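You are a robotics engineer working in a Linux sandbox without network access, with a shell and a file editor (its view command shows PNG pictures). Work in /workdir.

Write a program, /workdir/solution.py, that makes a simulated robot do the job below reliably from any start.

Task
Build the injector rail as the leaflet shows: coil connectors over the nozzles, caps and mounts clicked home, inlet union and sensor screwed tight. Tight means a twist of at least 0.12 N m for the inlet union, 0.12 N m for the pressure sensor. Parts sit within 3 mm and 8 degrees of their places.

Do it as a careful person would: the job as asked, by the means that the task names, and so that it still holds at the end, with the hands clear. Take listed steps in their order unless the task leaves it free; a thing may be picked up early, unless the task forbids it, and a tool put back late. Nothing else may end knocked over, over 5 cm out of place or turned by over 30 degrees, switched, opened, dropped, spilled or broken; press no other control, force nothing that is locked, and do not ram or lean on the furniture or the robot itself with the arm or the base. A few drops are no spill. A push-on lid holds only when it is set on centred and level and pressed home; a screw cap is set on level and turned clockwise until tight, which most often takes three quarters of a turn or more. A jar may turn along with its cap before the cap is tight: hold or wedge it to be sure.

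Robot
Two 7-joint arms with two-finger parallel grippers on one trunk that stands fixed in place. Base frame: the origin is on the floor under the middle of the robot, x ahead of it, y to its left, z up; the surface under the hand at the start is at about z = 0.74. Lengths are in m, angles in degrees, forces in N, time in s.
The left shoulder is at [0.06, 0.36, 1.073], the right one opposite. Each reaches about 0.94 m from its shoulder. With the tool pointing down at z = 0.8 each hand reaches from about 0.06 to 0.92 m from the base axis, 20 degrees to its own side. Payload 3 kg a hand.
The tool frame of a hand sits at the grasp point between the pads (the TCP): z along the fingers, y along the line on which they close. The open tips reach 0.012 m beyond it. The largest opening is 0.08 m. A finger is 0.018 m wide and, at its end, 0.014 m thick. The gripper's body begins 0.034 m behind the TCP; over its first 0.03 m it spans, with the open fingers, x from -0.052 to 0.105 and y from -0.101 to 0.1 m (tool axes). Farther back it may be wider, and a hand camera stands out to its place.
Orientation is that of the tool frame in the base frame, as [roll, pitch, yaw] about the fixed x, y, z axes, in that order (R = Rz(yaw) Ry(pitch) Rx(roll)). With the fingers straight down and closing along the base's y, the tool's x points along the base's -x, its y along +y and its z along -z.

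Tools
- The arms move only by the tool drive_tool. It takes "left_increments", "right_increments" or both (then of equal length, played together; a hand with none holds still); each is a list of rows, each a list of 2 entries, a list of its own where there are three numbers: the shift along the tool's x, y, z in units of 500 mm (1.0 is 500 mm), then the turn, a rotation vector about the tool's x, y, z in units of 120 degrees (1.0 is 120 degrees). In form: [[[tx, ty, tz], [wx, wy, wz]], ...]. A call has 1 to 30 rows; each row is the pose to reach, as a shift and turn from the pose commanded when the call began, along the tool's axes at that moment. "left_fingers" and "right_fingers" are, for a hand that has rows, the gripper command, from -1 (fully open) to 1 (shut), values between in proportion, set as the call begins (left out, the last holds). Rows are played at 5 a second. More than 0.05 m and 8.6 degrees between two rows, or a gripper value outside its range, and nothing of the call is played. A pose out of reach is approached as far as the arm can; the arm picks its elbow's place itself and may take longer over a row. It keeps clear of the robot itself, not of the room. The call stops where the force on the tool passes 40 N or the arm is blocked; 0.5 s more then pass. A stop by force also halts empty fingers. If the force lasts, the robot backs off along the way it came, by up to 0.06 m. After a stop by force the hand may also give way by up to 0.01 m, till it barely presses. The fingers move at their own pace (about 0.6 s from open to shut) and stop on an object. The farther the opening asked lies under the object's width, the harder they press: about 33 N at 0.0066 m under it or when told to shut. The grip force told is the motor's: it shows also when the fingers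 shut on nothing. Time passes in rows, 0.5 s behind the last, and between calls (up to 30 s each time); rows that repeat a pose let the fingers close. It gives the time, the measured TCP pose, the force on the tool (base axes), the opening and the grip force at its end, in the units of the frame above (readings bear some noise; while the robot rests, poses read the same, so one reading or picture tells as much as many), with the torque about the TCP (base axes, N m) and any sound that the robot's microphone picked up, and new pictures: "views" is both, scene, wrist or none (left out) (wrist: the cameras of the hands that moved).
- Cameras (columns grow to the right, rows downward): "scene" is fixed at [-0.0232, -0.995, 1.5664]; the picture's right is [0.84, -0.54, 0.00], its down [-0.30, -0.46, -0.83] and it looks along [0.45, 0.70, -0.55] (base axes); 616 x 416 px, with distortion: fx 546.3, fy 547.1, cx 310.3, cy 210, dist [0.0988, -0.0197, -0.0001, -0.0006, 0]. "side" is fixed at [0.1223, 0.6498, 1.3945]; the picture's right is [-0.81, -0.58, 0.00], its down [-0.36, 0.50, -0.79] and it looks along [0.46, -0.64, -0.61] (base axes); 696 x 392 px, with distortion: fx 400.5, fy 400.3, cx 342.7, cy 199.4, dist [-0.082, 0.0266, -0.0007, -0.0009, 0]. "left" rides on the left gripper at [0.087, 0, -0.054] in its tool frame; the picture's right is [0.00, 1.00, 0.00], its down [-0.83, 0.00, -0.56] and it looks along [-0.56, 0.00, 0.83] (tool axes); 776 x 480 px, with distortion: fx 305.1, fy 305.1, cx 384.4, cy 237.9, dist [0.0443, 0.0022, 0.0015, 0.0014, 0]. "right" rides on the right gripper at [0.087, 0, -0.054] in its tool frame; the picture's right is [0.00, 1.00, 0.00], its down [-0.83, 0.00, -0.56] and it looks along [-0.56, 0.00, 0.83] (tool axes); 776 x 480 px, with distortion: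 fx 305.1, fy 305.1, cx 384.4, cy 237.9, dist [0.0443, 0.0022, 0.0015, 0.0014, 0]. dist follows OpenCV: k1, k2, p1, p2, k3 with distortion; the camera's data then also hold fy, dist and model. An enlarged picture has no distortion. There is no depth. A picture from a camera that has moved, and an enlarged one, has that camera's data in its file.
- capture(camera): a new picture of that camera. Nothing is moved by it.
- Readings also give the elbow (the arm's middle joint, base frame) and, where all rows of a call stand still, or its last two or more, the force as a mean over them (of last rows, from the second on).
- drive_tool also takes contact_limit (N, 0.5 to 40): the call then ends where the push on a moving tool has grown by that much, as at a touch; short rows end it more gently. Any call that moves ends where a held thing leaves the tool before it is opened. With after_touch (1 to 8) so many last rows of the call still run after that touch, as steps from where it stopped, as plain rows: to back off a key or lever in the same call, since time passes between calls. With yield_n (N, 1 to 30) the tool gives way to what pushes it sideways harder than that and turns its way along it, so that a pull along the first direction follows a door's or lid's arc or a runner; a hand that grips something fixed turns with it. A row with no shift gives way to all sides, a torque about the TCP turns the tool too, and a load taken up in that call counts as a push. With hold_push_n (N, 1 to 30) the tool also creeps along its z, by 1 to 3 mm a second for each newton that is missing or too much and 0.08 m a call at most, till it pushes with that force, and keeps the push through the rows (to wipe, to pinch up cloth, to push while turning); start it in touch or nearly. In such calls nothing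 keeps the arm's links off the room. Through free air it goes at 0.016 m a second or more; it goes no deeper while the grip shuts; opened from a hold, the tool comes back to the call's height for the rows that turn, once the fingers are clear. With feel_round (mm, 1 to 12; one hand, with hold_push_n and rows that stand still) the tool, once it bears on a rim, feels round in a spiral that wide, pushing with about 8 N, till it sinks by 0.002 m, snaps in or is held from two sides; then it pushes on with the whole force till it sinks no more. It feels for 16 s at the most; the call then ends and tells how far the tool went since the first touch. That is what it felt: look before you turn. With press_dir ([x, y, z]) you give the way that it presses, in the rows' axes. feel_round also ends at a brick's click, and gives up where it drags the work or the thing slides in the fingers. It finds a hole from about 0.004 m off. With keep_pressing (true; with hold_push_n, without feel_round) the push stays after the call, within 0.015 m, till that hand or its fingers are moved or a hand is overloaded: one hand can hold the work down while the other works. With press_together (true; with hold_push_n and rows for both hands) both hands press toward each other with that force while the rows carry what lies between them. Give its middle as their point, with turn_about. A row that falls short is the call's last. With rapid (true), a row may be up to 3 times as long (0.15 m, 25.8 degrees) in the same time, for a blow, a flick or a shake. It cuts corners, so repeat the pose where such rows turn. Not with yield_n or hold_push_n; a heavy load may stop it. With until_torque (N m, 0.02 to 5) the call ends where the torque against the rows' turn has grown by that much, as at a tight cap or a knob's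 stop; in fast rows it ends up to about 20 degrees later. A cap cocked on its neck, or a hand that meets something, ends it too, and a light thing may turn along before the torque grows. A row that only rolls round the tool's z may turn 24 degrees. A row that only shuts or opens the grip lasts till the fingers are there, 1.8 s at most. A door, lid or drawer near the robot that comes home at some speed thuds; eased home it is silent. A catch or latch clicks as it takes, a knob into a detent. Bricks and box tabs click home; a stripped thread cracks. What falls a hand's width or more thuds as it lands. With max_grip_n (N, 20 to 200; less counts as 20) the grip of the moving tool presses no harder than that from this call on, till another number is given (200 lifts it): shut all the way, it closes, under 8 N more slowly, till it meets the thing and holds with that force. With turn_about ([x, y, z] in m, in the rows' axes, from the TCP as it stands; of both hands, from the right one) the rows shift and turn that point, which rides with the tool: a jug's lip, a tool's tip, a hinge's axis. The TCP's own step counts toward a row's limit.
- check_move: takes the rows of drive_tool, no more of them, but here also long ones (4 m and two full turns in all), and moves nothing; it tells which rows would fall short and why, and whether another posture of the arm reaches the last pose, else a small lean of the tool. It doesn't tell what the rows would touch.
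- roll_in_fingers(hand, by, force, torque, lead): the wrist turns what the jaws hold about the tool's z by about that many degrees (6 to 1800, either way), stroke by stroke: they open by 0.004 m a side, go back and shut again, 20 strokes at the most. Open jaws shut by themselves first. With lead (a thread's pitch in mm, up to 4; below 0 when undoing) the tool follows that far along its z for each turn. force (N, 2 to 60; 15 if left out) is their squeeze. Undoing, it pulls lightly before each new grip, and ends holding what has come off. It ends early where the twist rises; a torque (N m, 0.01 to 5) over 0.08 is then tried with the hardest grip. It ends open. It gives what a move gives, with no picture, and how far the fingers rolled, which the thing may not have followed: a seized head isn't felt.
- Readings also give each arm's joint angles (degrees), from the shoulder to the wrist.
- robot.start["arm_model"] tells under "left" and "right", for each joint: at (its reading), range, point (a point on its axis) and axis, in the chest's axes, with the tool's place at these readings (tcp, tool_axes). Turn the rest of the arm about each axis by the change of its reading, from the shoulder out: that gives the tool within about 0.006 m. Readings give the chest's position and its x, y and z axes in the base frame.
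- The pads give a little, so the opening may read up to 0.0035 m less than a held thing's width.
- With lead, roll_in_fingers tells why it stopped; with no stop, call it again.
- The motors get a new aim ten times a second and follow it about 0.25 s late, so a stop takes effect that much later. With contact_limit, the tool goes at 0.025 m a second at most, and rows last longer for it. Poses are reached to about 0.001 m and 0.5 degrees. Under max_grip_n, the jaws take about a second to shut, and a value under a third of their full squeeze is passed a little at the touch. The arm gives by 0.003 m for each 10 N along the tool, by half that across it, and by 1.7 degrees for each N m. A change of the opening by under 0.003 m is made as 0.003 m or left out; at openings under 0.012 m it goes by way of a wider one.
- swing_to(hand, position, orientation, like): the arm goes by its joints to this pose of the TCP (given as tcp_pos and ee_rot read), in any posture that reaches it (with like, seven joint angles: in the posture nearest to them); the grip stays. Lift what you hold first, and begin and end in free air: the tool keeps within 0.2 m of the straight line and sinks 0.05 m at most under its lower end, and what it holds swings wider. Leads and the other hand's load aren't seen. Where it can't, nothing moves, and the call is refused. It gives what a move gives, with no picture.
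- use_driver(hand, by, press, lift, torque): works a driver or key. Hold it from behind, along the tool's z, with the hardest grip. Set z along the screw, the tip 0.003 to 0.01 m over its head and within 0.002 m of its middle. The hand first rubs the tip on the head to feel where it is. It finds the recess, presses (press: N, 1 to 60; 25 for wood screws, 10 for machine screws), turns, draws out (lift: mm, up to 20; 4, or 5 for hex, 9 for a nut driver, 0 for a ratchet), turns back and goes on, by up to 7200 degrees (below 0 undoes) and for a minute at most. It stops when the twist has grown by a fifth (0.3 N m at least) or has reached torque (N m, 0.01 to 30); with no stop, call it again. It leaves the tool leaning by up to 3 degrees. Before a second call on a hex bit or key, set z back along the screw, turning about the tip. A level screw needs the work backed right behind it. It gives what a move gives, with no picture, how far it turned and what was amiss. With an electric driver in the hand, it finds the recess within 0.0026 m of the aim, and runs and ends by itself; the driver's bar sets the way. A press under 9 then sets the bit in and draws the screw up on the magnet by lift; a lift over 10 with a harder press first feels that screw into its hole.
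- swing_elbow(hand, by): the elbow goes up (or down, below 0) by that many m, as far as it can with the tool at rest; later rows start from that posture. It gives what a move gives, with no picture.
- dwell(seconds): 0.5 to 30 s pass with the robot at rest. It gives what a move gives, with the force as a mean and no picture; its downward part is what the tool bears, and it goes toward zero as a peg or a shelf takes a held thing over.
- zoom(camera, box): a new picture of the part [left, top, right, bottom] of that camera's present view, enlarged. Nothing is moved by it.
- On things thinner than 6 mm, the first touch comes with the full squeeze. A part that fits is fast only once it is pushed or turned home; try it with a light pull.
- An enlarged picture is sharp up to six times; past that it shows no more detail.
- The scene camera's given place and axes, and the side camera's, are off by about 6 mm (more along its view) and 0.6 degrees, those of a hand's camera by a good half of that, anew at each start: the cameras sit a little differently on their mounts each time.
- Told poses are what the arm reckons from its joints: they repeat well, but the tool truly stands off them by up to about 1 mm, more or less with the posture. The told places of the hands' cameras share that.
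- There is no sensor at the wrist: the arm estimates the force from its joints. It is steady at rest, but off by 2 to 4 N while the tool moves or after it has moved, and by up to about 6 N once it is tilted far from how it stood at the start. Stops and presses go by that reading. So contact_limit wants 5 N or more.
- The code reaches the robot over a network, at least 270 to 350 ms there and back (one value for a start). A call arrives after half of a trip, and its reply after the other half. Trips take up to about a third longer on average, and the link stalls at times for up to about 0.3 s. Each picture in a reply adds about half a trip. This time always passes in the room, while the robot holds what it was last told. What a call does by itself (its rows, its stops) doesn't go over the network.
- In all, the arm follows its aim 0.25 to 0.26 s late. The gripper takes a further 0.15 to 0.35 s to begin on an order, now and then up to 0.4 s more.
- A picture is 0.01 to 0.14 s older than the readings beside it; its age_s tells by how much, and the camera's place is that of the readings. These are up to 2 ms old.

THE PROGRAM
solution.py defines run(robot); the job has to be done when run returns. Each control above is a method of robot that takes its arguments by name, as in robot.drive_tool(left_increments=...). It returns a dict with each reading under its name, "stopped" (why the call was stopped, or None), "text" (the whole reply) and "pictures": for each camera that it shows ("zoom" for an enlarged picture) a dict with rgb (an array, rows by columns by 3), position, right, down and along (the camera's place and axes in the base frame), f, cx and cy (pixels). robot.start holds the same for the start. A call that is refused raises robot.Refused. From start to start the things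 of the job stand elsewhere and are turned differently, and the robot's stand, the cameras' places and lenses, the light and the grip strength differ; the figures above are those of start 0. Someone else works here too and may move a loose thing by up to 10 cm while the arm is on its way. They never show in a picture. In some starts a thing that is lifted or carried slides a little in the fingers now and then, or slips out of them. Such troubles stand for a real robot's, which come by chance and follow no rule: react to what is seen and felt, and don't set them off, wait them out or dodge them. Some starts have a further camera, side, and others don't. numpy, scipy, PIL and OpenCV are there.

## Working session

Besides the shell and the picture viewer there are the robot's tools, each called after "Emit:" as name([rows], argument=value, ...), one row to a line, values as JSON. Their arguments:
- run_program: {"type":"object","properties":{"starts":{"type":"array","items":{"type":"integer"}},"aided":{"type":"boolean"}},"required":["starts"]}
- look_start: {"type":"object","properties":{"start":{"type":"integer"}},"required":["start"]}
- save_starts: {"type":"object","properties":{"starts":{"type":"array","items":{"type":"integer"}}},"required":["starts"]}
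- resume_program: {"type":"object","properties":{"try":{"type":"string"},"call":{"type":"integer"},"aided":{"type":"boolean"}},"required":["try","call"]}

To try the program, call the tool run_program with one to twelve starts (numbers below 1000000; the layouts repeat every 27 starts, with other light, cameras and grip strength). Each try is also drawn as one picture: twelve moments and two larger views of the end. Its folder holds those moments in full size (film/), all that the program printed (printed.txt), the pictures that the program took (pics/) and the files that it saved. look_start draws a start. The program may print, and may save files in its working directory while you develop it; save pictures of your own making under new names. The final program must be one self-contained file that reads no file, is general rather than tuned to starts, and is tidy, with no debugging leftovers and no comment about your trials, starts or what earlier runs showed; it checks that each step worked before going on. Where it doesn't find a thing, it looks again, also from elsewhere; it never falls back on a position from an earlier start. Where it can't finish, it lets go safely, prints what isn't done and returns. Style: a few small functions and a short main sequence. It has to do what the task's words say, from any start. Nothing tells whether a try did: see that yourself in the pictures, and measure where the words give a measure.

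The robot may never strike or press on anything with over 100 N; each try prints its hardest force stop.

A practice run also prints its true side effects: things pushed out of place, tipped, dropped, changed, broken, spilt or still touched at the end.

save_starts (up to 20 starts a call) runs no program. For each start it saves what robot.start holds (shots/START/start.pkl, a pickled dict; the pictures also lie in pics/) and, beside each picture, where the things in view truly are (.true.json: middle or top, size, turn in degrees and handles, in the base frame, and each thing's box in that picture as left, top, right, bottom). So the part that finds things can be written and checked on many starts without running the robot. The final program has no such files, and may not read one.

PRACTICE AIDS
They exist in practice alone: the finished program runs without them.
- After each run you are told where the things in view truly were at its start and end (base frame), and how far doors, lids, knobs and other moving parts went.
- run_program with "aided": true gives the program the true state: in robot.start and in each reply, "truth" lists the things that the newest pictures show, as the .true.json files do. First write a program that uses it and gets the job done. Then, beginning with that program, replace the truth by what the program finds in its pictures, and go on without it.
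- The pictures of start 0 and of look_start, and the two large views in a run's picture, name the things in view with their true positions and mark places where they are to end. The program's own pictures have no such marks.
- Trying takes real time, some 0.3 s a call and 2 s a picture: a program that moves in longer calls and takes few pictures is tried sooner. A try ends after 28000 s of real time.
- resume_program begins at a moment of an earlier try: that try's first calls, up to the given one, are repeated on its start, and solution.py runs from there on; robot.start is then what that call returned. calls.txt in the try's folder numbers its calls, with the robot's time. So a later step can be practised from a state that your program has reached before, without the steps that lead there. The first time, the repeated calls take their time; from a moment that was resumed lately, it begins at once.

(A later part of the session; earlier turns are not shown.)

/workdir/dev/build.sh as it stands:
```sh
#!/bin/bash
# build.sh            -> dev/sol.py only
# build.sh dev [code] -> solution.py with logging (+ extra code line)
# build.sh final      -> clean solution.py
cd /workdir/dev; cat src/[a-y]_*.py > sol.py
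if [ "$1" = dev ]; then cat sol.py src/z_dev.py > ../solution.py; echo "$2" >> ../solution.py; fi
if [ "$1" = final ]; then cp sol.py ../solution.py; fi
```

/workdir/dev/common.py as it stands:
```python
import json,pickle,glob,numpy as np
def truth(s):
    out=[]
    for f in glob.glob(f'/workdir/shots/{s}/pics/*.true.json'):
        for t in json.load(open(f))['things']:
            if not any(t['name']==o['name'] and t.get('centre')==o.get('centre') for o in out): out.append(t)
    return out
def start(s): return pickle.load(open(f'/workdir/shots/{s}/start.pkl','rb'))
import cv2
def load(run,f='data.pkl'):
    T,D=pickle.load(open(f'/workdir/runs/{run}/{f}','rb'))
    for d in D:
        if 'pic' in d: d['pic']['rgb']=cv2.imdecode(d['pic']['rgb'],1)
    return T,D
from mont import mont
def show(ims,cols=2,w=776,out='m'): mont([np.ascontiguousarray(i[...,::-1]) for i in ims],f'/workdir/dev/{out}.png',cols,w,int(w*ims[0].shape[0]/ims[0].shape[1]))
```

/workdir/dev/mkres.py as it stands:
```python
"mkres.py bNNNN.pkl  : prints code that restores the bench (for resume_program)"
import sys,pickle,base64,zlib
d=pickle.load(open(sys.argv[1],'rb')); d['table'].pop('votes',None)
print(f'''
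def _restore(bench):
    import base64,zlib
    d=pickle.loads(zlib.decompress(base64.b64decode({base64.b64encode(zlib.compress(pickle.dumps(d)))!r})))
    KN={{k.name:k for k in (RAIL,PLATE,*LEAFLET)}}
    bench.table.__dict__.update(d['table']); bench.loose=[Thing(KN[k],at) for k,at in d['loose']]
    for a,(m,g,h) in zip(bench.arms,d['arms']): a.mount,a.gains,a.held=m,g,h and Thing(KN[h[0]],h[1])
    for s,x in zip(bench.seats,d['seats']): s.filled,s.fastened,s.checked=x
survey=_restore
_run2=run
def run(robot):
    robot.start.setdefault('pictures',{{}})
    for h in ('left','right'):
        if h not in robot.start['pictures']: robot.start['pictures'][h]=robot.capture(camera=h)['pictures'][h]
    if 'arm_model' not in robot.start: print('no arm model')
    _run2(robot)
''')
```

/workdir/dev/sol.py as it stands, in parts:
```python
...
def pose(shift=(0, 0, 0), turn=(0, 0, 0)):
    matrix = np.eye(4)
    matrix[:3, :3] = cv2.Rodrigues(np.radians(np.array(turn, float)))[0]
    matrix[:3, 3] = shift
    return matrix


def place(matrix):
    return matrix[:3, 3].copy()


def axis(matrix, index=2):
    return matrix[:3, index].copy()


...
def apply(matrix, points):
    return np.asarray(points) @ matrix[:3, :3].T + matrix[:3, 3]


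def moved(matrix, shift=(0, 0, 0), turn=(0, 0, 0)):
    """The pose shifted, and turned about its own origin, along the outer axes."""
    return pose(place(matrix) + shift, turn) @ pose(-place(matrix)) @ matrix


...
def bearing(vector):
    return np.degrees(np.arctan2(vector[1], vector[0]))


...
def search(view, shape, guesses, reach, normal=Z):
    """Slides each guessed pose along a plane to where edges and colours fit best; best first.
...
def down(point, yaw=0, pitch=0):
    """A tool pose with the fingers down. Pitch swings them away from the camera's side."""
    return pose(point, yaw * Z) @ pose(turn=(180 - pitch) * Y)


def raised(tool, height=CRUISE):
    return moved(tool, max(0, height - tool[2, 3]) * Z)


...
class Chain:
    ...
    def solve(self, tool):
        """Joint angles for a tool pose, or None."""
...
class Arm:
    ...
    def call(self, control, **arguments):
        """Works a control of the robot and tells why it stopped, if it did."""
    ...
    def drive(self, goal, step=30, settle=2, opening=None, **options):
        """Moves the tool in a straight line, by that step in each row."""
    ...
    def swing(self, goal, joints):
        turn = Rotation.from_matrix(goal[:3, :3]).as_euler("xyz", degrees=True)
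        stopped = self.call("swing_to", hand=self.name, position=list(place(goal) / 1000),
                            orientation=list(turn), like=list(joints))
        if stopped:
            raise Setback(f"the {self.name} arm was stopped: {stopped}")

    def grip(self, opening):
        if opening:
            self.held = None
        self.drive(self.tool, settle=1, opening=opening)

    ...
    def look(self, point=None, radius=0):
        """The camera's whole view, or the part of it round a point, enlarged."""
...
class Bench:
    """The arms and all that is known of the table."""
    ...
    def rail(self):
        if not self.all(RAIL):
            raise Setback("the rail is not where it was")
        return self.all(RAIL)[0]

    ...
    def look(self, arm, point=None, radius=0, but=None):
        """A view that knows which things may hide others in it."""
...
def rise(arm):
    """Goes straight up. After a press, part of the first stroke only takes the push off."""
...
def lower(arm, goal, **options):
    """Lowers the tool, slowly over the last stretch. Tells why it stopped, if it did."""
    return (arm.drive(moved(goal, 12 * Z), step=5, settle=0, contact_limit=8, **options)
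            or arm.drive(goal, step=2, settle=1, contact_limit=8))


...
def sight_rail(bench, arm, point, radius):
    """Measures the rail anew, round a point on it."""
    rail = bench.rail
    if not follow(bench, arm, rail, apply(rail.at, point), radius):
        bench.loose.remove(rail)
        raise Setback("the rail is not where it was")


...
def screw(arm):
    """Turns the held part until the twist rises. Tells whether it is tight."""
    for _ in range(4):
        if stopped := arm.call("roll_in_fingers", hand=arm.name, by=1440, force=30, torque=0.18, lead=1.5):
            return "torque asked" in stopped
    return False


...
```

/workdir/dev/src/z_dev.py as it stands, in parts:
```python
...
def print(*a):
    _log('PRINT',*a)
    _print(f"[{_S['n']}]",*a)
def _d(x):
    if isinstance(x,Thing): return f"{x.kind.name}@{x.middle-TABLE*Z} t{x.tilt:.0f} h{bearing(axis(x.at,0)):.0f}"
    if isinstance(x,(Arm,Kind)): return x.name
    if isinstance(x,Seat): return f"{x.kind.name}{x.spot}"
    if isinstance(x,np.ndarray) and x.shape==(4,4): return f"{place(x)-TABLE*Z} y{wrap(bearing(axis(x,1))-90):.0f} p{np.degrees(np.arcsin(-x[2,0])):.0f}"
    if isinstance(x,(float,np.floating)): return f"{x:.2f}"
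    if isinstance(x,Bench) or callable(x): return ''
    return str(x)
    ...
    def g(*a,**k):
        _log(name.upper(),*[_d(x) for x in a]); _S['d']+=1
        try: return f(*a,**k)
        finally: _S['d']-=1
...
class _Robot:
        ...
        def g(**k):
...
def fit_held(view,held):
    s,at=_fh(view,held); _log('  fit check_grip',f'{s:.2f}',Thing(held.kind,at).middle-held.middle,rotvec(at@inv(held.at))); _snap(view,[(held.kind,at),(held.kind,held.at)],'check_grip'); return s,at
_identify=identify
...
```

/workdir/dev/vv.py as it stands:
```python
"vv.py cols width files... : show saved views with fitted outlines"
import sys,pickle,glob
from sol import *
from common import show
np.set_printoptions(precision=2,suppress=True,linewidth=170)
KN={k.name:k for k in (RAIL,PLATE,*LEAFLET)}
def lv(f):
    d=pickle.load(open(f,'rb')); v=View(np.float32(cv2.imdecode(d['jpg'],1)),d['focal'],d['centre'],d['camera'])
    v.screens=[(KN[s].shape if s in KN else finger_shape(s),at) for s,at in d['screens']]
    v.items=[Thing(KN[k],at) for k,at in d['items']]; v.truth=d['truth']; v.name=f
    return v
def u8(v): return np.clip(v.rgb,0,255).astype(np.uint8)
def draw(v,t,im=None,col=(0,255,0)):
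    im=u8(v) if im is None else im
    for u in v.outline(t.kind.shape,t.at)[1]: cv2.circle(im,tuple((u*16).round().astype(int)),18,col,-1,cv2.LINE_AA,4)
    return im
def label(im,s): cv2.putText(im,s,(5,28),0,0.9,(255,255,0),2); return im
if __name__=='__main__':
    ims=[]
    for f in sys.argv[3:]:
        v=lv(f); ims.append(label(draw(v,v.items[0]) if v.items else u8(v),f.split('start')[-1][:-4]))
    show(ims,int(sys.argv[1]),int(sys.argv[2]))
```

```bash
cd /workdir; for r in runs/021_*; do echo $r; grep -E -B3 -A1 "FASTEN (left|right) rubber" $r/log.txt | grep -E "depth|<" | tr -s ' ' | cut -c1-150 | head -8; done
```

```text
runs/021_start1
[84 210s] depth 5.7 xy [-62.4 36.2]
[85 213s] < drive_tool left [ 621.8 -146.4 34.5] F [-9.9, 8.8, 31.2] op 18.6 ['heard: snap']
[132 324s] < drive_tool right [ 509.5 -201. 35.4] F [-0.5, -0.3, -0.3] op 18.6 ['stopped in row 9 (right hand): touch']
[132 324s] depth 5.8 xy [61.8 35.8]
[133 326s] < drive_tool right [ 510. -201.3 34.1] F [-7.6, -4.5, 31.7] op 18.6 ['heard: snap']
runs/021_start10
[106 190s] < drive_tool left [436.2 210.7 35. ] F [-2.5, 0.4, 0.0] op 18.9 ['stopped in row 9 (left hand): touch']
[106 190s] depth 6.4 xy [-62. 35.6]
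[107 192s] < drive_tool left [436. 210.8 33.5] F [-11.2, 2.9, 31.5] op 18.9 ['heard: snap']
[137 257s] < drive_tool left [500.7 104.8 39.8] F [-3.1, -1.3, 2.5] op 18.9 ['stopped in row 8 (left hand): touch']
[137 257s] depth 2.1 xy [62.2 35.9]
[138 258s] < drive_tool left [500.6 104.5 33.8] F [-2.4, -1.2, 2.3] op 18.9 ['heard: snap', 'stops so far: 1, the hardest at 115 N', 'stopped in row 4
runs/021_start11
[214 318s] < drive_tool left [495. -24.5 40.4] F [2.1, -0.8, 1.2] op 18.9 ['stopped in row 8 (left hand): touch']
[214 318s] depth 1.7 xy [-62.1 35.3]
[215 320s] < drive_tool left [495. -26.9 37.9] F [1.5, -2.9, 5.1] op 18.9 []
[222 334s] < drive_tool left [495.2 -25.3 33.3] F [-0.5, -0.3, 1.2] op 18.9 []
[223 336s] < drive_tool left [495.3 -25.9 31.4] F [-9.5, 8.8, 30.3] op 18.9 []
[253 405s] depth 6.1 xy [62.2 35.3]
[254 407s] < drive_tool left [619.9 -17.8 33.7] F [-10.7, 6.1, 29.8] op 18.9 ['heard: snap']
runs/021_start12
[78 158s] depth 7.3 xy [-62.4 35.1]
[79 161s] < drive_tool left [479.9 -87.4 34.4] F [-5.7, 8.8, 28.1] op 19.1 ['heard: snap']
[110 230s] depth 6.4 xy [61.6 35. ]
[111 233s] < drive_tool left [504.2 33.9 30.2] F [-7.5, 5.8, 28.1] op 19.1 ['heard: snap']
runs/021_start13
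[90 186s] < drive_tool left [657.5 118.2 34.5] F [-3.1, -0.5, 0.9] op 18.7 ['stopped in row 9 (left hand): touch']
[90 186s] depth 6.0 xy [-61.7 35.8]
[91 188s] < drive_tool left [658.6 118.2 32.1] F [-10.4, 5.4, 28.3] op 18.7 ['heard: snap']
[121 254s] depth 6.4 xy [62.2 36. ]
[122 256s] < drive_tool left [655. -6.5 34.1] F [-11.6, 6.4, 29.4] op 18.5 ['heard: snap']
runs/021_start14
[267 393s] < drive_tool left [774.6 58.9 35.4] F [0.9, -0.6, 1.2] op 18.8 ['stopped in row 11 (left hand): touch']
[267 393s] depth 6.0 xy [-61.6 36.3]
[268 395s] < drive_tool left [776.9 57.9 34. ] F [-10.3, 3.3, 28.7] op 18.8 ['heard: snap']
[310 498s] depth 6.3 xy [61.7 36.4]
[311 500s] < drive_tool right [741.4 -60.2 34.1] F [-9.7, -5.6, 29.2] op 18.8 ['heard: snap']
runs/021_start15
[98 205s] depth 1.2 xy [-62. 35.8]
[99 222s] < drive_tool left [ 549.8 -118. 35.2] F [-4.9, 0.0, 6.4] op 18.6 ['the left tool went since the first touch: [0.0004, 0.0012, -0.0047]']
[99 222s] depth 5.9 xy [-60.6 36.6]
[100 225s] < drive_tool left [ 550.7 -119.6 34. ] F [-8.3, 6.8, 28.5] op 18.6 ['heard: snap']
[133 297s] < drive_tool left [645.3 -38.2 41.5] F [-2.3, 0.2, -0.2] op 18.6 ['stopped in row 8 (left hand): touch']
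[133 297s] depth 1.5 xy [61.6 35.8]
[134 300s] < drive_tool left [646.7 -39.1 35.7] F [-10.2, 7.3, 29.1] op 18.6 ['heard: snap']
runs/021_start211
[220 302s] < drive_tool left [ 609. -169.3 35.3] F [-0.1, 0.3, -0.5] op 18.9 ['stopped in row 9 (left hand): touch']
[220 302s] depth 6.3 xy [-62.3 35.6]
[221 304s] < drive_tool left [ 610.6 -170.6 34. ] F [-9.4, 8.8, 31.2] op 18.9 ['heard: snap']
[254 375s] depth 6.8 xy [61.8 35.1]
[255 378s] < drive_tool left [598.8 -48. 34. ] F [-11.7, 7.9, 29.4] op 18.9 ['heard: snap']
runs/021_start6
[79 157s] depth 6.0 xy [-62.1 36.3]
[80 159s] < drive_tool left [699. 152.3 29.5] F [-8.0, 3.6, 29.6] op 18.9 ['heard: snap']
[110 226s] depth 6.3 xy [61.9 35.8]
[111 228s] < drive_tool left [698.6 27.8 33.8] F [-11.1, 7.2, 29.8] op 18.9 ['heard: snap']
runs/021_start7
[91 180s] depth 0.7 xy [-62.4 35.7]
[92 183s] < drive_tool left [375.5 45.7 34.1] F [0.8, -0.4, -0.2] op 18.7 ['the left tool went since the first touch: [-0.0001, 0.0004, -0.006]', 'hea
[92 183s] depth 6.7 xy [-62. 36.2]
[93 186s] < drive_tool left [375.6 45.7 34. ] F [-6.3, 7.6, 29.8] op 18.7 []
[123 253s] < drive_tool left [464.3 131.7 34.6] F [-1.3, 1.6, -0.5] op 18.9 ['stopped in row 10 (left hand): touch']
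[123 253s] depth 6.0 xy [62.3 35.3]
[124 256s] < drive_tool left [464.5 131.6 31.8] F [-9.8, 5.7, 29.3] op 18.9 ['heard: snap']
runs/021_start8
[114 223s] depth 6.1 xy [-62.2 36.2]
[115 225s] < drive_tool left [629. 176.8 29.9] F [-9.5, 5.2, 30.7] op 18.7 ['heard: snap']
[157 320s] < drive_tool right [632.7 53. 35.5] F [1.4, 0.5, 1.1] op 19.0 ['stopped in row 10 (right hand): touch']
[157 320s] depth 6.0 xy [62.1 36.4]
[158 323s] < drive_tool right [634.3 53.5 30.4] F [-8.3, -7.4, 29.6] op 19.0 ['heard: snap']
runs/021_start9
[123 294s] depth 1.4 xy [-62.1 35.9]
[124 311s] < drive_tool left [632.5 -39.2 35.2] F [-5.4, -0.2, 7.3] op 18.7 ['the left tool went since the first touch: [0.0001, 0.0015, -0.0046]']
[124 311s] depth 5.8 xy [-60.9 36.9]
[125 313s] < drive_tool left [633.8 -40.1 34. ] F [-12.0, 5.6, 28.6] op 18.7 ['heard: snap']
[155 380s] < drive_tool left [713.9 53.8 34.5] F [-1.8, 0.0, -0.3] op 18.9 ['stopped in row 9 (left hand): touch']
[155 380s] depth 6.0 xy [61.8 35.3]
[156 383s] < drive_tool left [715.5 52.9 31.2] F [-12.3, 4.4, 29.7] op 18.9 ['heard: snap']
```

```bash
cd /workdir; cat > dev/ins.py <<'E'
"ins.py runs... : one line per insertion"
import sys,re
for r in sys.argv[1:]:
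    L=[re.sub(' +',' ',l) for l in open(r+'/log.txt')]
    I=[i for i,l in enumerate(L) if 'INSERT' in l]
    for i in I:
        j=i+1
        while j<len(L) and not re.search('INSPECT|INSERT|PICK|LOOK_ROUND|SET_DOWN',L[j]): j+=1
        B=L[i:j]; d=[re.search(r'depth (\S+) xy (.*)',l).groups() for l in B if ' depth ' in l]
        if not d: continue
        f=[l.split('follow ')[1].strip() for l in B if 'fit follow' in l]; g=[l.split('check_grip ')[1].strip() for l in B if 'check_grip' in l]
        w=[re.search(r'first touch: (\[.*?\])',l).group(1) for l in B if 'first touch' in l]
        n=[l for l in B if ' depth ' in l][0].split()[0][1:]
        print(L[i].split('INSERT')[1].strip()[:22].ljust(22),r.split('start')[1].rjust(3),n.rjust(4),'d',*[x[0] for x in d],d[0][1],'f',f[-2][:4],f[-1].split('] ')[0],'g',g[-1].split('] ')[0],*w,'snap'*any('snap' in l for l in B))
E
python dev/ins.py runs/021_* | grep -E "mount|cap" | sort -k2,2 -s | cut -c1-150
```

```text
right cap(-17, -11.5)    1  432 d -0.2 4.9 [-17.1 -11.4] f 0.71 0.70 [ 0.3 -0. -0.  g 0.77 [ 0.2 -0. -0.1 [-0.0005, -0.0002, -0.0051] snap
left cap(-17, -11.5)    10  429 d 0.4 5.4 [-17.1 -11.8] f 0.65 0.65 [ 0.5 0.3 -0.2 g 0.65 [ 0. -0. -0. [0.0003, 0.0002, 0.0001] snap
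left cap(-17, -11.5)    11 1112 d 0.2 5.5 [-16.8 -11.6] f 0.70 0.73 [-0.2 -0. -0.3 g 0.79 [ 0. -0. -0. [0.0004, 0.0004, -0.0049] snap
left cap(-17, -11.5)    12  379 d -0.5 4.6 [-16.8 -12. ] f 0.69 0.70 [ 0.1 -0.1 -0.2 g 0.76 [0. 0. 0. [-0.0022, -0.0001, -0.0048] snap
left cap(-17, -11.5)    13  423 d -1.1 4.4 [-16.5 -11.6] f 0.67 0.70 [ 0.8 0.2 -0.1 g 0.62 [ 0.4 0. -0.2 [-0.0001, 0.0012, -0.0052] snap
left cap(-17, -11.5)    15  442 d 4.8 [-16.5 -11.9] f 0.70 0.67 [-0.5 0.6 -0.3 g 0.78 [ 0.1 -0. -0.1 snap
left cap(-17, -11.5)   211  541 d 0.0 5.9 [-16.4 -11.9] f 0.70 0.65 [-0.5 0.2 -0.5 g 0.60 [ 0.3 -0. -0.2 [-0.0004, 0.0005, -0.0059] snap
left cap(-17, -11.5)     6  422 d 5.1 [-17.5 -11. ] f 0.70 0.70 [ 0.2 0.1 -0.5 g 0.70 [-0. 0. 0. snap
left cap(-17, -11.5)     7  396 d 5.7 [-17.1 -11.7] f 0.68 0.61 [-0.1 0.8 0.2 g 0.72 [-0.2 0. 0.1 snap
right cap(-17, -11.5)    9  446 d 4.9 [-17.6 -11.6] f 0.71 0.67 [ 0.3 0.5 -0.9 g 0.73 [-0.2 0. 0.1 snap
right cap(-51, -11.5)    1  411 d -0.2 5.0 [-51.5 -11.5] f 0.73 0.70 [ 0.3 -0.4 -0.1 g 0.79 [ 0.1 0. -0.1 [-0.001, -0.0009, -0.0049] snap
left cap(-51, -11.5)    10  408 d -0.3 4.6 [-50.9 -11.8] f 0.66 0.64 [ 0.3 0. -0.5 g 0.62 [-0.1 0. 0.1 [0.0001, 0.0004, -0.0048] snap
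right cap(-51, -11.5)   11 1090 d 0.6 5.4 [-51. -11.4] f 0.69 0.71 [0.4 0.2 0.4 g 0.73 [-0.3 0. 0.2 [-0.0005, -0.0002, -0.0048] snap
left cap(-51, -11.5)    12  358 d -0.0 4.8 [-50.7 -11.6] f 0.73 0.69 [ 0. 0.6 -0.1 g 0.76 [ 0.1 -0. -0.1 [-0.0001, 0.0002, -0.0048] snap
left cap(-51, -11.5)    13  402 d 0.2 5.0 [-51.6 -11.4] f 0.68 0.67 [-1.5 0.2 -0.3 g 0.61 [-0. 0. -0. [0.0002, 0.0005, 0.0] snap
right cap(-51, -11.5)   15  420 d 0.4 5.2 [-51.2 -11.7] f 0.64 0.62 [-0.5 0.2 -0.2 g 0.62 [ 0.1 -0. -0.1 [0.0003, 0.0008, -0.0048] snap
right cap(-51, -11.5)  211  517 d -0.1 4.9 [-51.4 -11.7] f 0.66 0.67 [-0.5 1.3 -0.2 g 0.72 [ 0. -0. -0. [0.0001, -0.0018, -0.0048] snap
left cap(-51, -11.5)     6  391 d 0.6 5.4 [-51.5 -11.1] f 0.70 0.65 [ 0.2 -0.4 -0.3 g 0.74 [0. 0. 0. [0.0, -0.001, -0.0049] snap
left cap(-51, -11.5)     7  376 d 5.5 [-50.8 -11.7] f 0.70 0.65 [ 0.4 0.4 -0.1 g 0.74 [ 0. 0. -0. snap
left cap(-51, -11.5)     9  424 d 5.2 [-50.5 -11.9] f 0.70 0.64 [-0. -0.5 -0.4 g 0.74 [-0. -0. 0. snap
right cap(17, -11.5)     1  453 d -0.2 5.1 [ 17. -11.4] f 0.72 0.67 [ 0.2 -0.1 -0.1 g 0.74 [ 0.3 -0. -0.2 [-0.0005, 0.0001, -0.005] snap
left cap(17, -11.5)     10  450 d -1.4 5.1 [ 17.2 -11.6] f 0.73 0.69 [ 0.8 0.2 -0.6 g 0.74 [-0.1 0. 0.  [0.0, 0.0014, -0.006] snap
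left cap(17, -11.5)     11 1133 d 0.7 5.6 [ 17.2 -11.8] f 0.67 0.68 [-0.3 0.3 -0.3 g 0.75 [ 0.1 -0. -0.1 [0.0005, 0.0004, 0.0] snap
left cap(17, -11.5)     12  400 d -1.3 4.3 [ 16.9 -11.3] f 0.69 0.66 [-0.2 -0.6 -0.5 g 0.68 [ 0.5 -0. -0.5 [-0.0003, 0.0016, -0.0046] snap
left cap(17, -11.5)     13  444 d -0.4 4.5 [ 16.4 -11.2] f 0.69 0.71 [ 0.1 0.8 -0.4 g 0.59 [ 0. 0. -0. [0.0001, 0.0004, -0.0051] snap
left cap(17, -11.5)     15  465 d 4.8 [ 17.7 -11.6] f 0.71 0.69 [-0.6 0.4 -0.5 g 0.74 [-0.1 -0. 0.  snap
left cap(17, -11.5)    211  565 d -0.2 5.0 [ 17. -11.7] f 0.69 0.69 [-0.3 -0.3 -0.5 g 0.63 [0. 0. 0.1 [-0.0003, 0.0001, -0.0051] snap
left cap(17, -11.5)      6  442 d -0.0 5.0 [ 17.1 -11.3] f 0.71 0.71 [ 0.2 -0.4 -0.5 g 0.73 [ 0.1 -0. -0.1 [0.0, 0.0006, -0.0048] snap
left cap(17, -11.5)      7  427 d 5.0 [ 17.7 -12.2] f 0.69 0.64 [-0.3 0.2 -0.2 g 0.71 [-0.1 0. 0.  snap
left cap(17, -11.5)      9  467 d 5.5 [ 17.5 -11.6] f 0.68 0.65 [-0. 0.2 -0.1 g 0.74 [ 0. 0. -0.1 snap
right cap(51, -11.5)     1  474 d -0.5 4.7 [ 50.5 -11.5] f 0.70 0.69 [ 0.2 0.5 -0.4 g 0.70 [-0.1 0. 0.1 [-0.0007, -0.0006, -0.0051] snap
left cap(51, -11.5)     10  473 d 0.2 5.4 [ 51. -11.4] f 0.72 0.70 [ 0.4 0.2 -0.1 g 0.73 [ 0.4 0. -0.4 [-0.0003, 0.0007, -0.0052] snap
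left cap(51, -11.5)     11 1155 d 5.6 [ 50.9 -11.5] f 0.72 0.68 [-0. 0.1 -0.2 g 0.76 [ 0.1 0. -0.  snap
left cap(51, -11.5)     12  423 d -0.1 4.8 [ 51.8 -12. ] f 0.65 0.58 [0.3 0.5 0.1 g 0.73 [ 0.1 -0. -0.  [-0.0006, 0.0008, -0.0051] snap
left cap(51, -11.5)     13  465 d -0.8 6.1 [ 50.7 -11.3] f 0.71 0.70 [-0.2 0.2 -0.4 g 0.66 [ 0. -0. 0. [-0.0001, 0.0012, -0.0063] snap
left cap(51, -11.5)     15  488 d -0.4 4.6 [ 51.9 -11.5] f 0.70 0.63 [-0.3 -0.2 -0.5 g 0.75 [-0.2 -0.1 0.1 [0.0003, 0.0003, -0.0048] snap
left cap(51, -11.5)    211  591 d 0.3 5.2 [ 51.5 -11.6] f 0.68 0.61 [-0.3 0. -0.3 g 0.57 [-0.2 -0. 0.1 [0.0, 0.0006, 0.0] snap
left cap(51, -11.5)      6  463 d 0.5 5.6 [ 50.5 -11.2] f 0.71 0.74 [ 0.2 -0.1 -0.3 g 0.73 [-0.1 0. 0.1 [0.001, -0.0001, -0.0049] snap
left cap(51, -11.5)      7  448 d -0.4 4.9 [ 51.3 -11.5] f 0.67 0.66 [-0.1 0.3 -0.3 g 0.71 [0. 0. 0.1 [-0.0003, 0.0001, -0.005] snap
left cap(51, -11.5)      9  487 d 4.9 [ 51.6 -12. ] f 0.59 0.61 [ 2.2 2.6 -0.4 g 0.69 [ 0.2 -0. -0.1 snap
left rubber mount(-62,   1   84 d 5.7 [-62.4 36.2] f 0.68 0.74 [-0.6 0.3 -0.1 g 0.65 [ 0.3 0. -0.2 snap
right rubber mount(62,   1  132 d 5.8 [61.8 35.8] f 0.70 0.61 [-0.4 0.5 -0.1 g 0.62 [ 0.1 0. -0.  snap
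left rubber mount(-62,  10  106 d 6.4 [-62. 35.6] f 0.67 0.58 [ 0.2 -0.1 0.2 g 0.66 [-0.1 -0. 0.1 snap
left rubber mount(62,   10  137 d 2.1 [62.2 35.9] f 0.66 0.54 [-0.4 -0.6 0.  g 0.70 [ 0.2 -0. -0.2 snap
left rubber mount(-62,  11  214 d 1.7 [-62.1 35.3] f 0.70 0.60 [ 0. -0.8 -0.1 g 0.62 [-0.1 0.1 0.1 snap
left rubber mount(62,   11  253 d 6.1 [62.2 35.3] f 0.68 0.59 [-0.1 0.4 -0.5 g 0.66 [-0.1 0. 0.1 snap
left rubber mount(-62,  12   78 d 7.3 [-62.4 35.1] f 0.71 0.66 [0.1 0.3 1.  g 0.67 [ 0. 0. -0.1 snap
left rubber mount(62,   12  110 d 6.4 [61.6 35. ] f 0.73 0.63 [ 0.3 -0.3 0.6 g 0.65 [ 0. 0. -0. snap
left rubber mount(-62,  13   90 d 6.0 [-61.7 35.8] f 0.67 0.72 [-0.2 0.2 -0.  g 0.69 [-0.2 0. 0.2 snap
left rubber mount(62,   13  121 d 6.4 [62.2 36. ] f 0.65 0.78 [0.3 0.3 0.2 g 0.63 [-0. -0. 0.1 snap
left rubber mount(-62,  14  267 d 6.0 [-61.6 36.3] f 0.68 0.78 [0.1 0.1 0.2 g 0.69 [-0.2 0. 0.2 snap
right rubber mount(62,  14  310 d 6.3 [61.7 36.4] f 0.64 0.74 [-0. 0.2 -0.  g 0.66 [-0.3 0. 0.2 snap
left rubber mount(-62,  15   98 d 1.2 5.9 [-62. 35.8] f 0.69 0.57 [ 1.6 -2. -0.3 g 0.69 [-0.1 0. 0.1 [0.0004, 0.0012, -0.0047] snap
left rubber mount(62,   15  133 d 1.5 [61.6 35.8] f 0.69 0.57 [ 0.6 -0.7 0.1 g 0.72 [ 0.3 0. -0.3 snap
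left rubber mount(-62, 211  220 d 6.3 [-62.3 35.6] f 0.67 0.78 [-0.2 -0.4 0.  g 0.63 [-0.3 0. 0.3 snap
left rubber mount(62,  211  254 d 6.8 [61.8 35.1] f 0.71 0.62 [-0. -0.4 0.6 g 0.66 [-0.1 0. 0.1 snap
left rubber mount(-62,   6   79 d 6.0 [-62.1 36.3] f 0.68 0.73 [ 0.1 0.2 -0.2 g 0.66 [-0.1 0. 0.  snap
left rubber mount(62,    6  110 d 6.3 [61.9 35.8] f 0.65 0.76 [ 0.4 -0.6 -0.3 g 0.61 [-0.2 0. 0.1 snap
left rubber mount(-62,   7   91 d 0.7 6.7 [-62.4 35.7] f 0.66 0.59 [ 0.6 -0.9 -0.3 g 0.64 [ 0.3 0.1 -0.2 [-0.0001, 0.0004, -0.006] snap
left rubber mount(62,    7  123 d 6.0 [62.3 35.3] f 0.66 0.57 [ 0.3 -0.1 0.2 g 0.62 [ 0.1 0. -0.1 snap
left rubber mount(-62,   8  114 d 6.1 [-62.2 36.2] f 0.64 0.74 [-0.1 -0.4 -0.  g 0.67 [ 0.1 0. -0.1 snap
right rubber mount(62,   8  157 d 6.0 [62.1 36.4] f 0.66 0.74 [-0.4 -0. 0.4 g 0.70 [ 0.1 -0. -0.1 snap
left rubber mount(-62,   9  123 d 1.4 5.8 [-62.1 35.9] f 0.66 0.58 [ 0.8 -1.5 -0.5 g 0.66 [-0.1 0. 0.1 [0.0001, 0.0015, -0.0046] snap
left rubber mount(62,    9  155 d 6.0 [61.8 35.3] f 0.65 0.57 [0.1 0.1 0.2 g 0.63 [ 0.3 -0. -0.2 snap
```

```bash
cd /workdir/dev; ./build.sh; ls ../runs/021_start15/v009* ../runs/021_start9/v012[0-3]*; python vv.py 2 776 ../runs/021_start15/v0096_follow.pkl ../runs/021_start9/v0121_follow.pkl ../runs/021_start10/v0135_follow.pkl ../runs/021_start10/v0132_follow.pkl
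```

```text
../runs/021_start15/v0092_check_grip.pkl
../runs/021_start15/v0093_follow.pkl
../runs/021_start15/v0095_check_grip.pkl
../runs/021_start15/v0096_follow.pkl
../runs/021_start9/v0120_check_grip.pkl
../runs/021_start9/v0121_follow.pkl
```

View /workdir/dev/m.png

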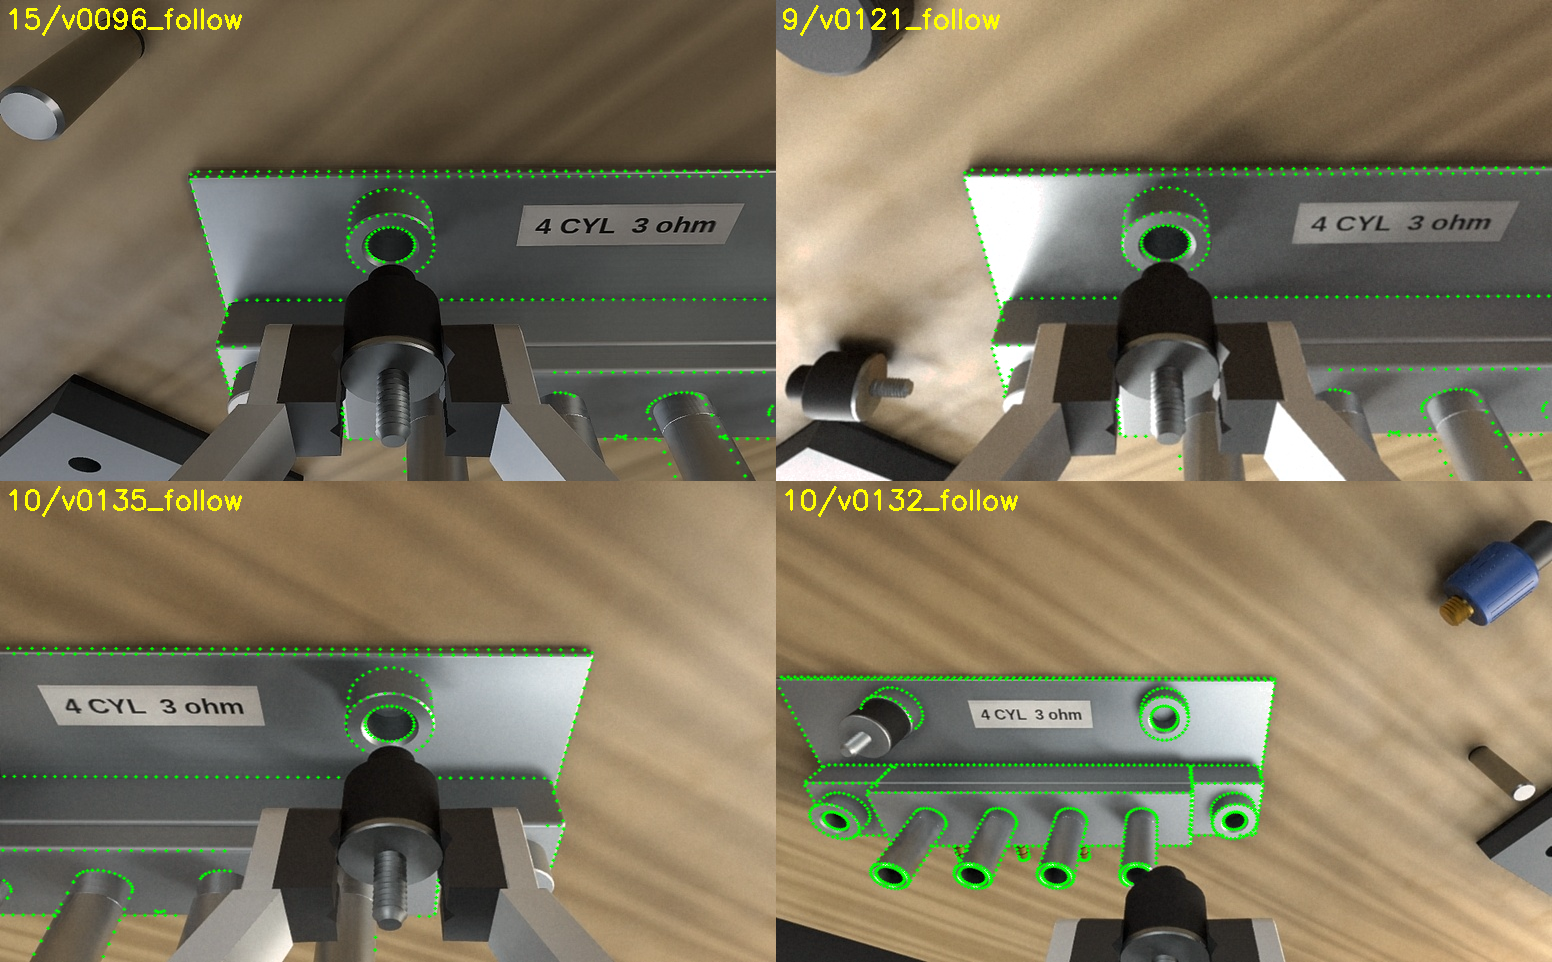

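```bash
cd /workdir; python dev/ins.py runs/021_* | grep -v -E "mount|cap" | sort -k2,2 -s > /tmp/o; grep -c plunger /tmp/o; grep -c coil /tmp/o; grep -E "plunger|coil" /tmp/o | grep -E "\[-?0\.0[0-9]*, " | cut -c1-150;  grep -E "union|sensor" /tmp/o | cut -c1-150; grep -E "plunger|coil" /tmp/o | grep -v -E "\[-?0\.0[0-9]*, " | sed 's/.* d //' | awk '{printf "%s ",$1}'; grep -h "passed its limit" runs/0[12]*/log.txt | cut -c1-420
```

```text
40
40
right plunger(-17, -11  13  246 d 1.3 19.1 [-16.9 -11. ] f 0.65 0.66 [-0.3 0. -0.3 g 0.71 [ 0.4 0. -0.3 [0.0003, -0.0012, 0.0] 
right plunger(-17, -11  15  268 d 0.4 18.2 [-16.9 -12.1] f 0.66 0.66 [-0.2 0.8 -0.6 g 0.74 [-0.1 0. 0.1 [0.0002, 0.0001, 0.0] 
right plunger(-17, -11 211  379 d 1.0 17.7 [-16.6 -11.5] f 0.70 0.69 [ 0.2 0.2 -0.3 g 0.74 [-0.1 0. 0.1 [-0.0003, 0.0, 0.0] 
right plunger(-17, -11   7  226 d -0.1 27.1 [-17.1 -11.7] f 0.68 0.65 [-0. -0.5 0.  g 0.56 [ 1.2 -0. -0.5 [-0.0009, -0.0001, -0.0269] 
right plunger(-51, -11  12  198 d 0.4 17.1 [-50.6 -11.4] f 0.70 0.64 [-0.2 -0.1 -0.1 g 0.75 [-0.1 0. 0.  [-0.0043, 0.0013, 0.0] 
right plunger(17, -11.  15  288 d 0.7 17.7 [ 17.1 -11.4] f 0.68 0.66 [-0.2 0.7 -0.5 g 0.77 [-0.5 -0. 0.4 [0.0002, -0.0001, 0.0] 
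left plunger(17, -11.5   7  249 d -0.6 17.1 [ 16.9 -11.6] f 0.69 0.65 [-0.1 -0.2 -0.6 g 0.79 [ 0.4 -0. -0.3 [0.0014, -0.0001, -0.0176] 
right plunger(51, -11.  13  287 d -0.6 18.1 [ 50.7 -11.6] f 0.67 0.65 [ 1. -0.8 -1.4 g 0.67 [-0. 0. 0. [-0.0007, 0.0001, -0.0185] 
left plunger(51, -11.5   7  269 d -0.2 15.6 [ 51.5 -11.5] f 0.66 0.62 [-0.4 -0.4 -0.5 g 0.78 [-0.3 -0. 0.2 [0.0, 0.0012, -0.0158] 
right inlet union(-96,   1  192 d 2.1 [-96.8 -11.1] f 0.71 0.75 [ 0.2 0.4 -0.2 g 0.66 [ 0.1 0. -0.1 
left inlet union(-96,   10  178 d 1.6 [-95.9 -11.1] f 0.68 0.64 [ 0.4 -0.3 -1.  g 0.63 [ 0.1 -0. -0.1 
left inlet union(-96,   11  284 d 2.8 [-96. -11.9] f 0.74 0.77 [-0.3 0.8 -0.4 g 0.62 [ 0. 0. -0. 
left inlet union(-96,   12  143 d 2.4 [-96.2 -11.1] f 0.69 0.76 [-0.2 -0.2 -0.1 g 0.65 [-0. -0. 0. 
left inlet union(-96,   13  152 d 1.9 [-96.2 -11.7] f 0.68 0.57 [ 0.2 0.1 -0.4 g 0.58 [-0.1 0. 0.1 
left inlet union(-96,   14  340 d 1.7 [-96. -11.4] f 0.65 0.60 [-0.3 -1. -0.1 g 0.62 [-0.1 0. 0.1 
right inlet union(-96,  15  197 d 2.6 [-96.4 -11.5] f 0.60 0.56 [-0.2 0.7 -0.3 g 0.63 [0. 0. 0. 
right inlet union(-96, 211  297 d 2.3 [-95.9 -12. ] f 0.67 0.65 [-0.4 0.6 -0.  g 0.67 [-0.3 0. 0.4 
left inlet union(-96,    6  152 d 2.6 [-96.1 -11.8] f 0.70 0.61 [ 0.1 -0.1 -0.4 g 0.64 [ 0.2 0. -0.1 
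right inlet union(-96,   7  153 d 2.5 [-95.9 -11.6] f 0.67 0.62 [-0.1 0.7 0.3 g 0.65 [ 0. -0. -0. 
left inlet union(-96,    8  198 d 2.4 [-96. -11.1] f 0.66 0.59 [ 0.3 0.1 -0.3 g 0.59 [-0.2 0. 0.2 
left inlet union(-96,    9  186 d 2.4 [-96. -11.4] f 0.68 0.75 [ 0.4 -0.4 -0.4 g 0.62 [ 0.2 -0. -0.2 
right pressure sensor(   1  236 d 2.6 [ 96.2 -11.4] f 0.74 0.69 [0.4 0.5 0.1 g 0.73 [ 0.1 0. -0.1 
right pressure sensor(  10  210 d 1.5 [ 96.1 -11. ] f 0.62 0.60 [-0.8 0.4 -0.4 g 0.73 [ 0.1 -0.2 -0.1 
left pressure sensor(9  11  316 d 2.4 [ 95.7 -11.7] f 0.73 0.78 [ 0.3 -0.2 -0.7 g 0.71 [ 0. 0. -0. 
left pressure sensor(9  12  174 d 2.4 [ 96.3 -11.4] f 0.66 0.60 [-0.3 0.3 0.2 g 0.66 [0. 0.1 0.  
left pressure sensor(9  13  207 d 2.0 [ 96.2 -11.4] f 0.68 0.79 [-0.4 0.1 -0.2 g 0.64 [ 0. 0. -0. 
right pressure sensor(  14  371 d 1.7 [ 96. -11.4] f 0.68 0.62 [-0.3 0.2 -0.2 g 0.67 [-0.1 0. -0.  
left pressure sensor(9  15  227 d 1.2 1.5 [ 95.7 -12. ] f 0.66 0.57 [-0.4 0.1 -0.5 g 0.73 [-0. -0. -0. [-0.0003, 0.0006, -0.0002] 
right pressure sensor( 211  341 d 2.2 [ 96.2 -11.6] f 0.65 0.75 [-0.5 0.5 -0.1 g 0.78 [-0. 0. -0. 
left pressure sensor(9   6  196 d 2.5 [ 96.2 -11.6] f 0.69 0.78 [-0.5 -0.2 -0.2 g 0.72 [-0. 0. -0. 
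left pressure sensor(9   7  183 d 1.1 1.7 [ 96.8 -11.3] f 0.68 0.57 [-0.4 -0.3 -0.4 g 0.69 [ 0.1 0. -0.1 [-0.0005, -0.0007, -0.0008] 
left pressure sensor(9   9  220 d 1.3 1.5 [ 95.9 -11.5] f 0.68 0.58 [-0. -0.5 -0.2 g 0.65 [ 0. 0. -0. [-0.0004, 0.0005, -0.0002] 
35.6 35.2 35.6 34.8 34.5 35.3 34.7 34.8 35.2 35.2 35.5 34.7 35.8 35.1 34.9 34.9 35.8 34.7 35.3 35.1 35.4 35.2 35.8 35.2 34.7 34.9 35.2 34.6 35.3 35.1 35.3 35.2 35.7 34.8 35.1 35.2 34.8 35.0 35.2 35.3 15.0 14.5 15.0 15.1 15.1 15.1 14.9 15.8 15.4 15.0 14.8 15.3 15.5 15.0 16.0 15.0 15.6 15.5 14.1 14.9 14.6 14.9 15.0 14.9 14.5 15.4 14.8 15.2 15.0 14.7 14.7 [138 258s]     < drive_tool left [500.6 104.5  33.8] F [-2.4, -1.2, 2.3] op 18.9 ['heard: snap', 'stops so far: 1, the hardest at 115 N', 'stopped in row 4 (left hand): the force on the tool passed its limit at 115 N (the readings are from after the stop); the commanded pose is now the measured one']
[199 568s]    < drive_tool right [522.3 -81.1  75.5] F [0.2, -1.4, 0.2] op 9.3 ['the right tool went since the first touch: [-0.0043, 0.0013, 0.0]', 'stops so far: 1, the hardest at 40 N', 'stopped in row 3 (right hand): the force on the tool passed its limit at 40 N (the readings are from after the stop); the commanded pose is now the measured one']
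```

```bash
cd /workdir; grep -h -E "roll_in|FASTEN.*(union|sensor)" runs/021_start{8,10,13,1,6,7}/log.txt | tr -s ' ' | sed 's/the fingers rolled by//; s/roll_in_fingers//' | cut -c1-330
```

```text
[198 418s] FASTEN left inlet union(-96, -11.5)
[199 480s] <  left [576.6 209.3 56.2] F [1.3, 1.5, 1.6] op 19.5 ['fingers rolled: 1060.0', 'strokes: 7']
[200 549s] <  left [574.9 209.8 58. ] F [0.4, 0.6, -1.9] op 18.0 ['fingers rolled: 900.0', 'strokes: 6']
[201 619s] <  left [575.2 209.4 59. ] F [3.0, 0.9, 1.7] op 17.5 ['fingers rolled: 900.0', 'strokes: 6']
[202 686s] <  left [575.5 207.6 60.3] F [2.0, 1.4, -1.3] op 18.5 ['fingers rolled: 720.0', 'strokes: 7']
[178 357s] FASTEN left inlet union(-96, -11.5)
[179 420s] <  left [378.2 215.3 56. ] F [-1.1, 0.2, 0.8] op 19.3 ['stops so far: 1, the hardest at 115 N', 'fingers rolled: 1070.0', 'strokes: 7']
[180 494s] <  left [378.4 218.8 56.7] F [-3.7, -1.2, 1.2] op 18.3 ['stops so far: 1, the hardest at 115 N', 'fingers rolled: 601.0', 'strokes: 8']
[181 563s] <  left [378. 220. 58.5] F [-0.7, 1.1, 2.4] op 18.3 ['stops so far: 1, the hardest at 115 N', 'fingers rolled: 717.0', 'strokes: 8', 'stopped: the twist at the wrist rose to the torque asked for']
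[210 626s] FASTEN right pressure sensor(96, -11.5)
[211 697s] <  right [470.9 49.2 55.9] F [1.0, 0.1, 2.4] op 33.6 ['stops so far: 1, the hardest at 115 N', 'fingers rolled: 1032.0', 'strokes: 8', 'stopped: the twist at the wrist rose to the torque asked for']
[152 325s] FASTEN left inlet union(-96, -11.5)
[153 388s] <  left [611.2 152.9 55.9] F [-2.1, -0.9, 1.1] op 19.5 ['fingers rolled: 1050.0', 'strokes: 7']
[154 449s] <  left [610.4 152.8 56.9] F [-0.9, -1.3, 0.1] op 19.5 ['fingers rolled: 720.0', 'strokes: 5']
[155 510s] <  left [610.2 153.6 58. ] F [-2.6, -0.9, 0.6] op 18.5 ['fingers rolled: 720.0', 'strokes: 5']
[156 571s] <  left [609.5 154.2 59.9] F [-1.4, -1.6, -0.5] op 18.5 ['fingers rolled: 720.0', 'strokes: 5']
[177 619s] FASTEN right inlet union(-96, -11.5)
[178 630s] <  right [609.9 154.4 53.6] F [-0.3, -1.1, 0.0] op 19.2 ['fingers rolled: 2.0', 'strokes: 2', 'stopped: the twist at the wrist rose to the torque asked for']
[207 690s] FASTEN left pressure sensor(96, -11.5)
[208 753s] <  left [595.7 -34.8 55.2] F [-1.4, 0.4, -0.6] op 34.5 ['fingers rolled: 1060.0', 'strokes: 7']
[209 776s] <  left [595.9 -35.6 54.6] F [-1.0, 0.0, 0.7] op 34.5 ['fingers rolled: 17.0', 'strokes: 2', 'stopped: the twist at the wrist rose to the torque asked for']
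[192 470s] FASTEN right inlet union(-96, -11.5)
[193 534s] <  right [630.6 -88.8 54.7] F [0.7, -0.9, -0.5] op 19.4 ['fingers rolled: 1080.0', 'strokes: 7']
[194 555s] <  right [630.4 -88.6 54.9] F [-0.2, -1.8, -0.7] op 19.0 ['fingers rolled: 2.0', 'strokes: 2', 'stopped: the twist at the wrist rose to the torque asked for']
[236 653s] FASTEN right pressure sensor(96, -11.5)
[237 725s] <  right [ 454.9 -174.2 53.8] F [-0.5, -3.1, 1.1] op 34.6 ['fingers rolled: 1042.0', 'strokes: 8', 'stopped: the twist at the wrist rose to the torque asked for']
[152 333s] FASTEN left inlet union(-96, -11.5)
[153 395s] <  left [651.2 185.3 53. ] F [1.1, -0.7, 0.2] op 19.5 ['fingers rolled: 1050.0', 'strokes: 7']
[154 415s] <  left [651.4 185.1 53. ] F [0.2, 0.5, 0.2] op 19.5 ['fingers rolled: 12.0', 'strokes: 2', 'stopped: the twist at the wrist rose to the torque asked for']
[196 509s] FASTEN left pressure sensor(96, -11.5)
[197 572s] <  left [649.4 -5.8 53.8] F [1.7, -1.3, 0.4] op 34.2 ['fingers rolled: 1050.0', 'strokes: 7']
[198 592s] <  left [649.4 -5.9 53.5] F [1.1, -0.6, 0.0] op 33.3 ['fingers rolled: 12.0', 'strokes: 2', 'stopped: the twist at the wrist rose to the torque asked for']
[153 321s] FASTEN right inlet union(-96, -11.5)
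[154 392s] <  right [381.9 -13.7 55.3] F [2.2, -1.2, 1.8] op 18.9 ['fingers rolled: 1032.0', 'strokes: 8', 'stopped: the twist at the wrist rose to the torque asked for']
[184 471s] FASTEN left pressure sensor(96, -11.5)
[185 542s] <  left [516.5 120.8 53.4] F [-0.5, 1.9, -1.7] op 33.6 ['fingers rolled: 1022.0', 'strokes: 8', 'stopped: the twist at the wrist rose to the torque asked for']
```

```bash
cd /workdir; grep -h -A1 -E "INSPECT (inlet|pressure)" runs/021_start*/log.txt | grep follow | sed 's/.*follow//' | tr -s ' ' | paste - - | cut -c1-120; dev/lg 021_start8 202 206 | head -12 | cut -c1-170; cd dev; cat > /tmp/x.py <<'E'
def run(robot):
    robot=_Robot(robot)
    for h in ('left','right'):
        if h not in robot.start.setdefault('pictures',{}): robot.start['pictures'][h]=robot.capture(camera=h)['pictures'][h]
    bench=Bench(robot); _restore(bench)
    arm=bench.arms[0]; arm.held=None; seat=bench.seats[2]
    rd=arm.read
    def read(r): rd(r); arm.r=r
    arm.read=read
    def say(t): print(t,'M',arm.r['left_moment'][2],'F',arm.r['left_contact_force'],'op',round(arm.opening,1),arm.r['left_finger_force'],_d(arm.tool),arm.r['stopped'] and arm.r['stopped'][:50],arm.heard)
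    print(arm.joints)
    arm.grip(0); say('shut')
    def turn(by,rows,**k):
        return arm.call('drive_tool',left_increments=[[[0,0,0],[0,0,by*min(1,(i+1)/rows)/120]] for i in range(rows+2)],**k)
    for i in range(3): turn(12,6); say('turn')
    turn(10,20,until_torque=0.12); say('ut.12')
    arm.grip(20); say('open'); arm.grip(0); say('shut')
    turn(10,20,until_torque=0.12); say('ut.12')
    arm.grip(20); say('open'); arm.grip(0); say('shut')
    turn(10,20,until_torque=0.15); say('ut.15')
    arm.grip(20); say('open'); arm.drive(moved(arm.tool,-3*Z),step=2); arm.grip(0); say('shut')
    turn(10,20,until_torque=0.18); say('ut.18')
    arm.grip(34); rise(arm); seat.filled=True
    top=bench.rail.at@pose((*seat.spot,21+22))
    tool=min((down(place(top),bearing(axis(bench.rail.at,0))+t) for t in (0,180)),key=arm.chain.strain)
    arm.swing(raised(tool),arm.chain.solve(raised(tool)))
    sight_rail(bench,arm,seat.mouth,80); print(_d(bench.rail),bearing(axis(bench.rail.at,0)))
    tool=moved(tool,apply(bench.rail.at,(*seat.spot,43))-place(tool))
    lower(arm,tool,opening=34); say('low'); arm.look(place(tool),40)
    arm.grip(0); say('shut hex'); arm.look(place(tool),40)
    turn(10,20,until_torque=0.18); say('ut.18')
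    for i in range(4): turn(1,2); say('turn 1')
    arm.grip(34); say('open'); rise(arm); sight_rail(bench,arm,seat.mouth,80); print(_d(bench.rail),bearing(axis(bench.rail.at,0)))
E
ls ../runs/021_start8/b01[89]*; ./build.sh dev "$(python mkres.py $(ls ../runs/021_start8/b01[89]* | tail -1); cat /tmp/x.py)"
```

```text
[202 686s] < roll_in_fingers left [575.5 207.6 60.3] F [2.0, 1.4, -1.3] op 18.5 ['fingers rolled: 720.0', 'strokes: 7']
[204 689s] INSPECT inlet union(-96, -11.5)
[204 689s] PRINT Setback: the left arm has no safe way to go.
[204 689s] LOOK_ROUND inlet union
[204 689s] SCAN left [575.1 208.3 134.3] y113 p-1
[206 689s] identify [553.8 103.8 12. ] -> None None [(0.66, 'plunger'), (0.45, 'plunger')]
../runs/021_start8/b0180.pkl
../runs/021_start8/b0189.pkl
```

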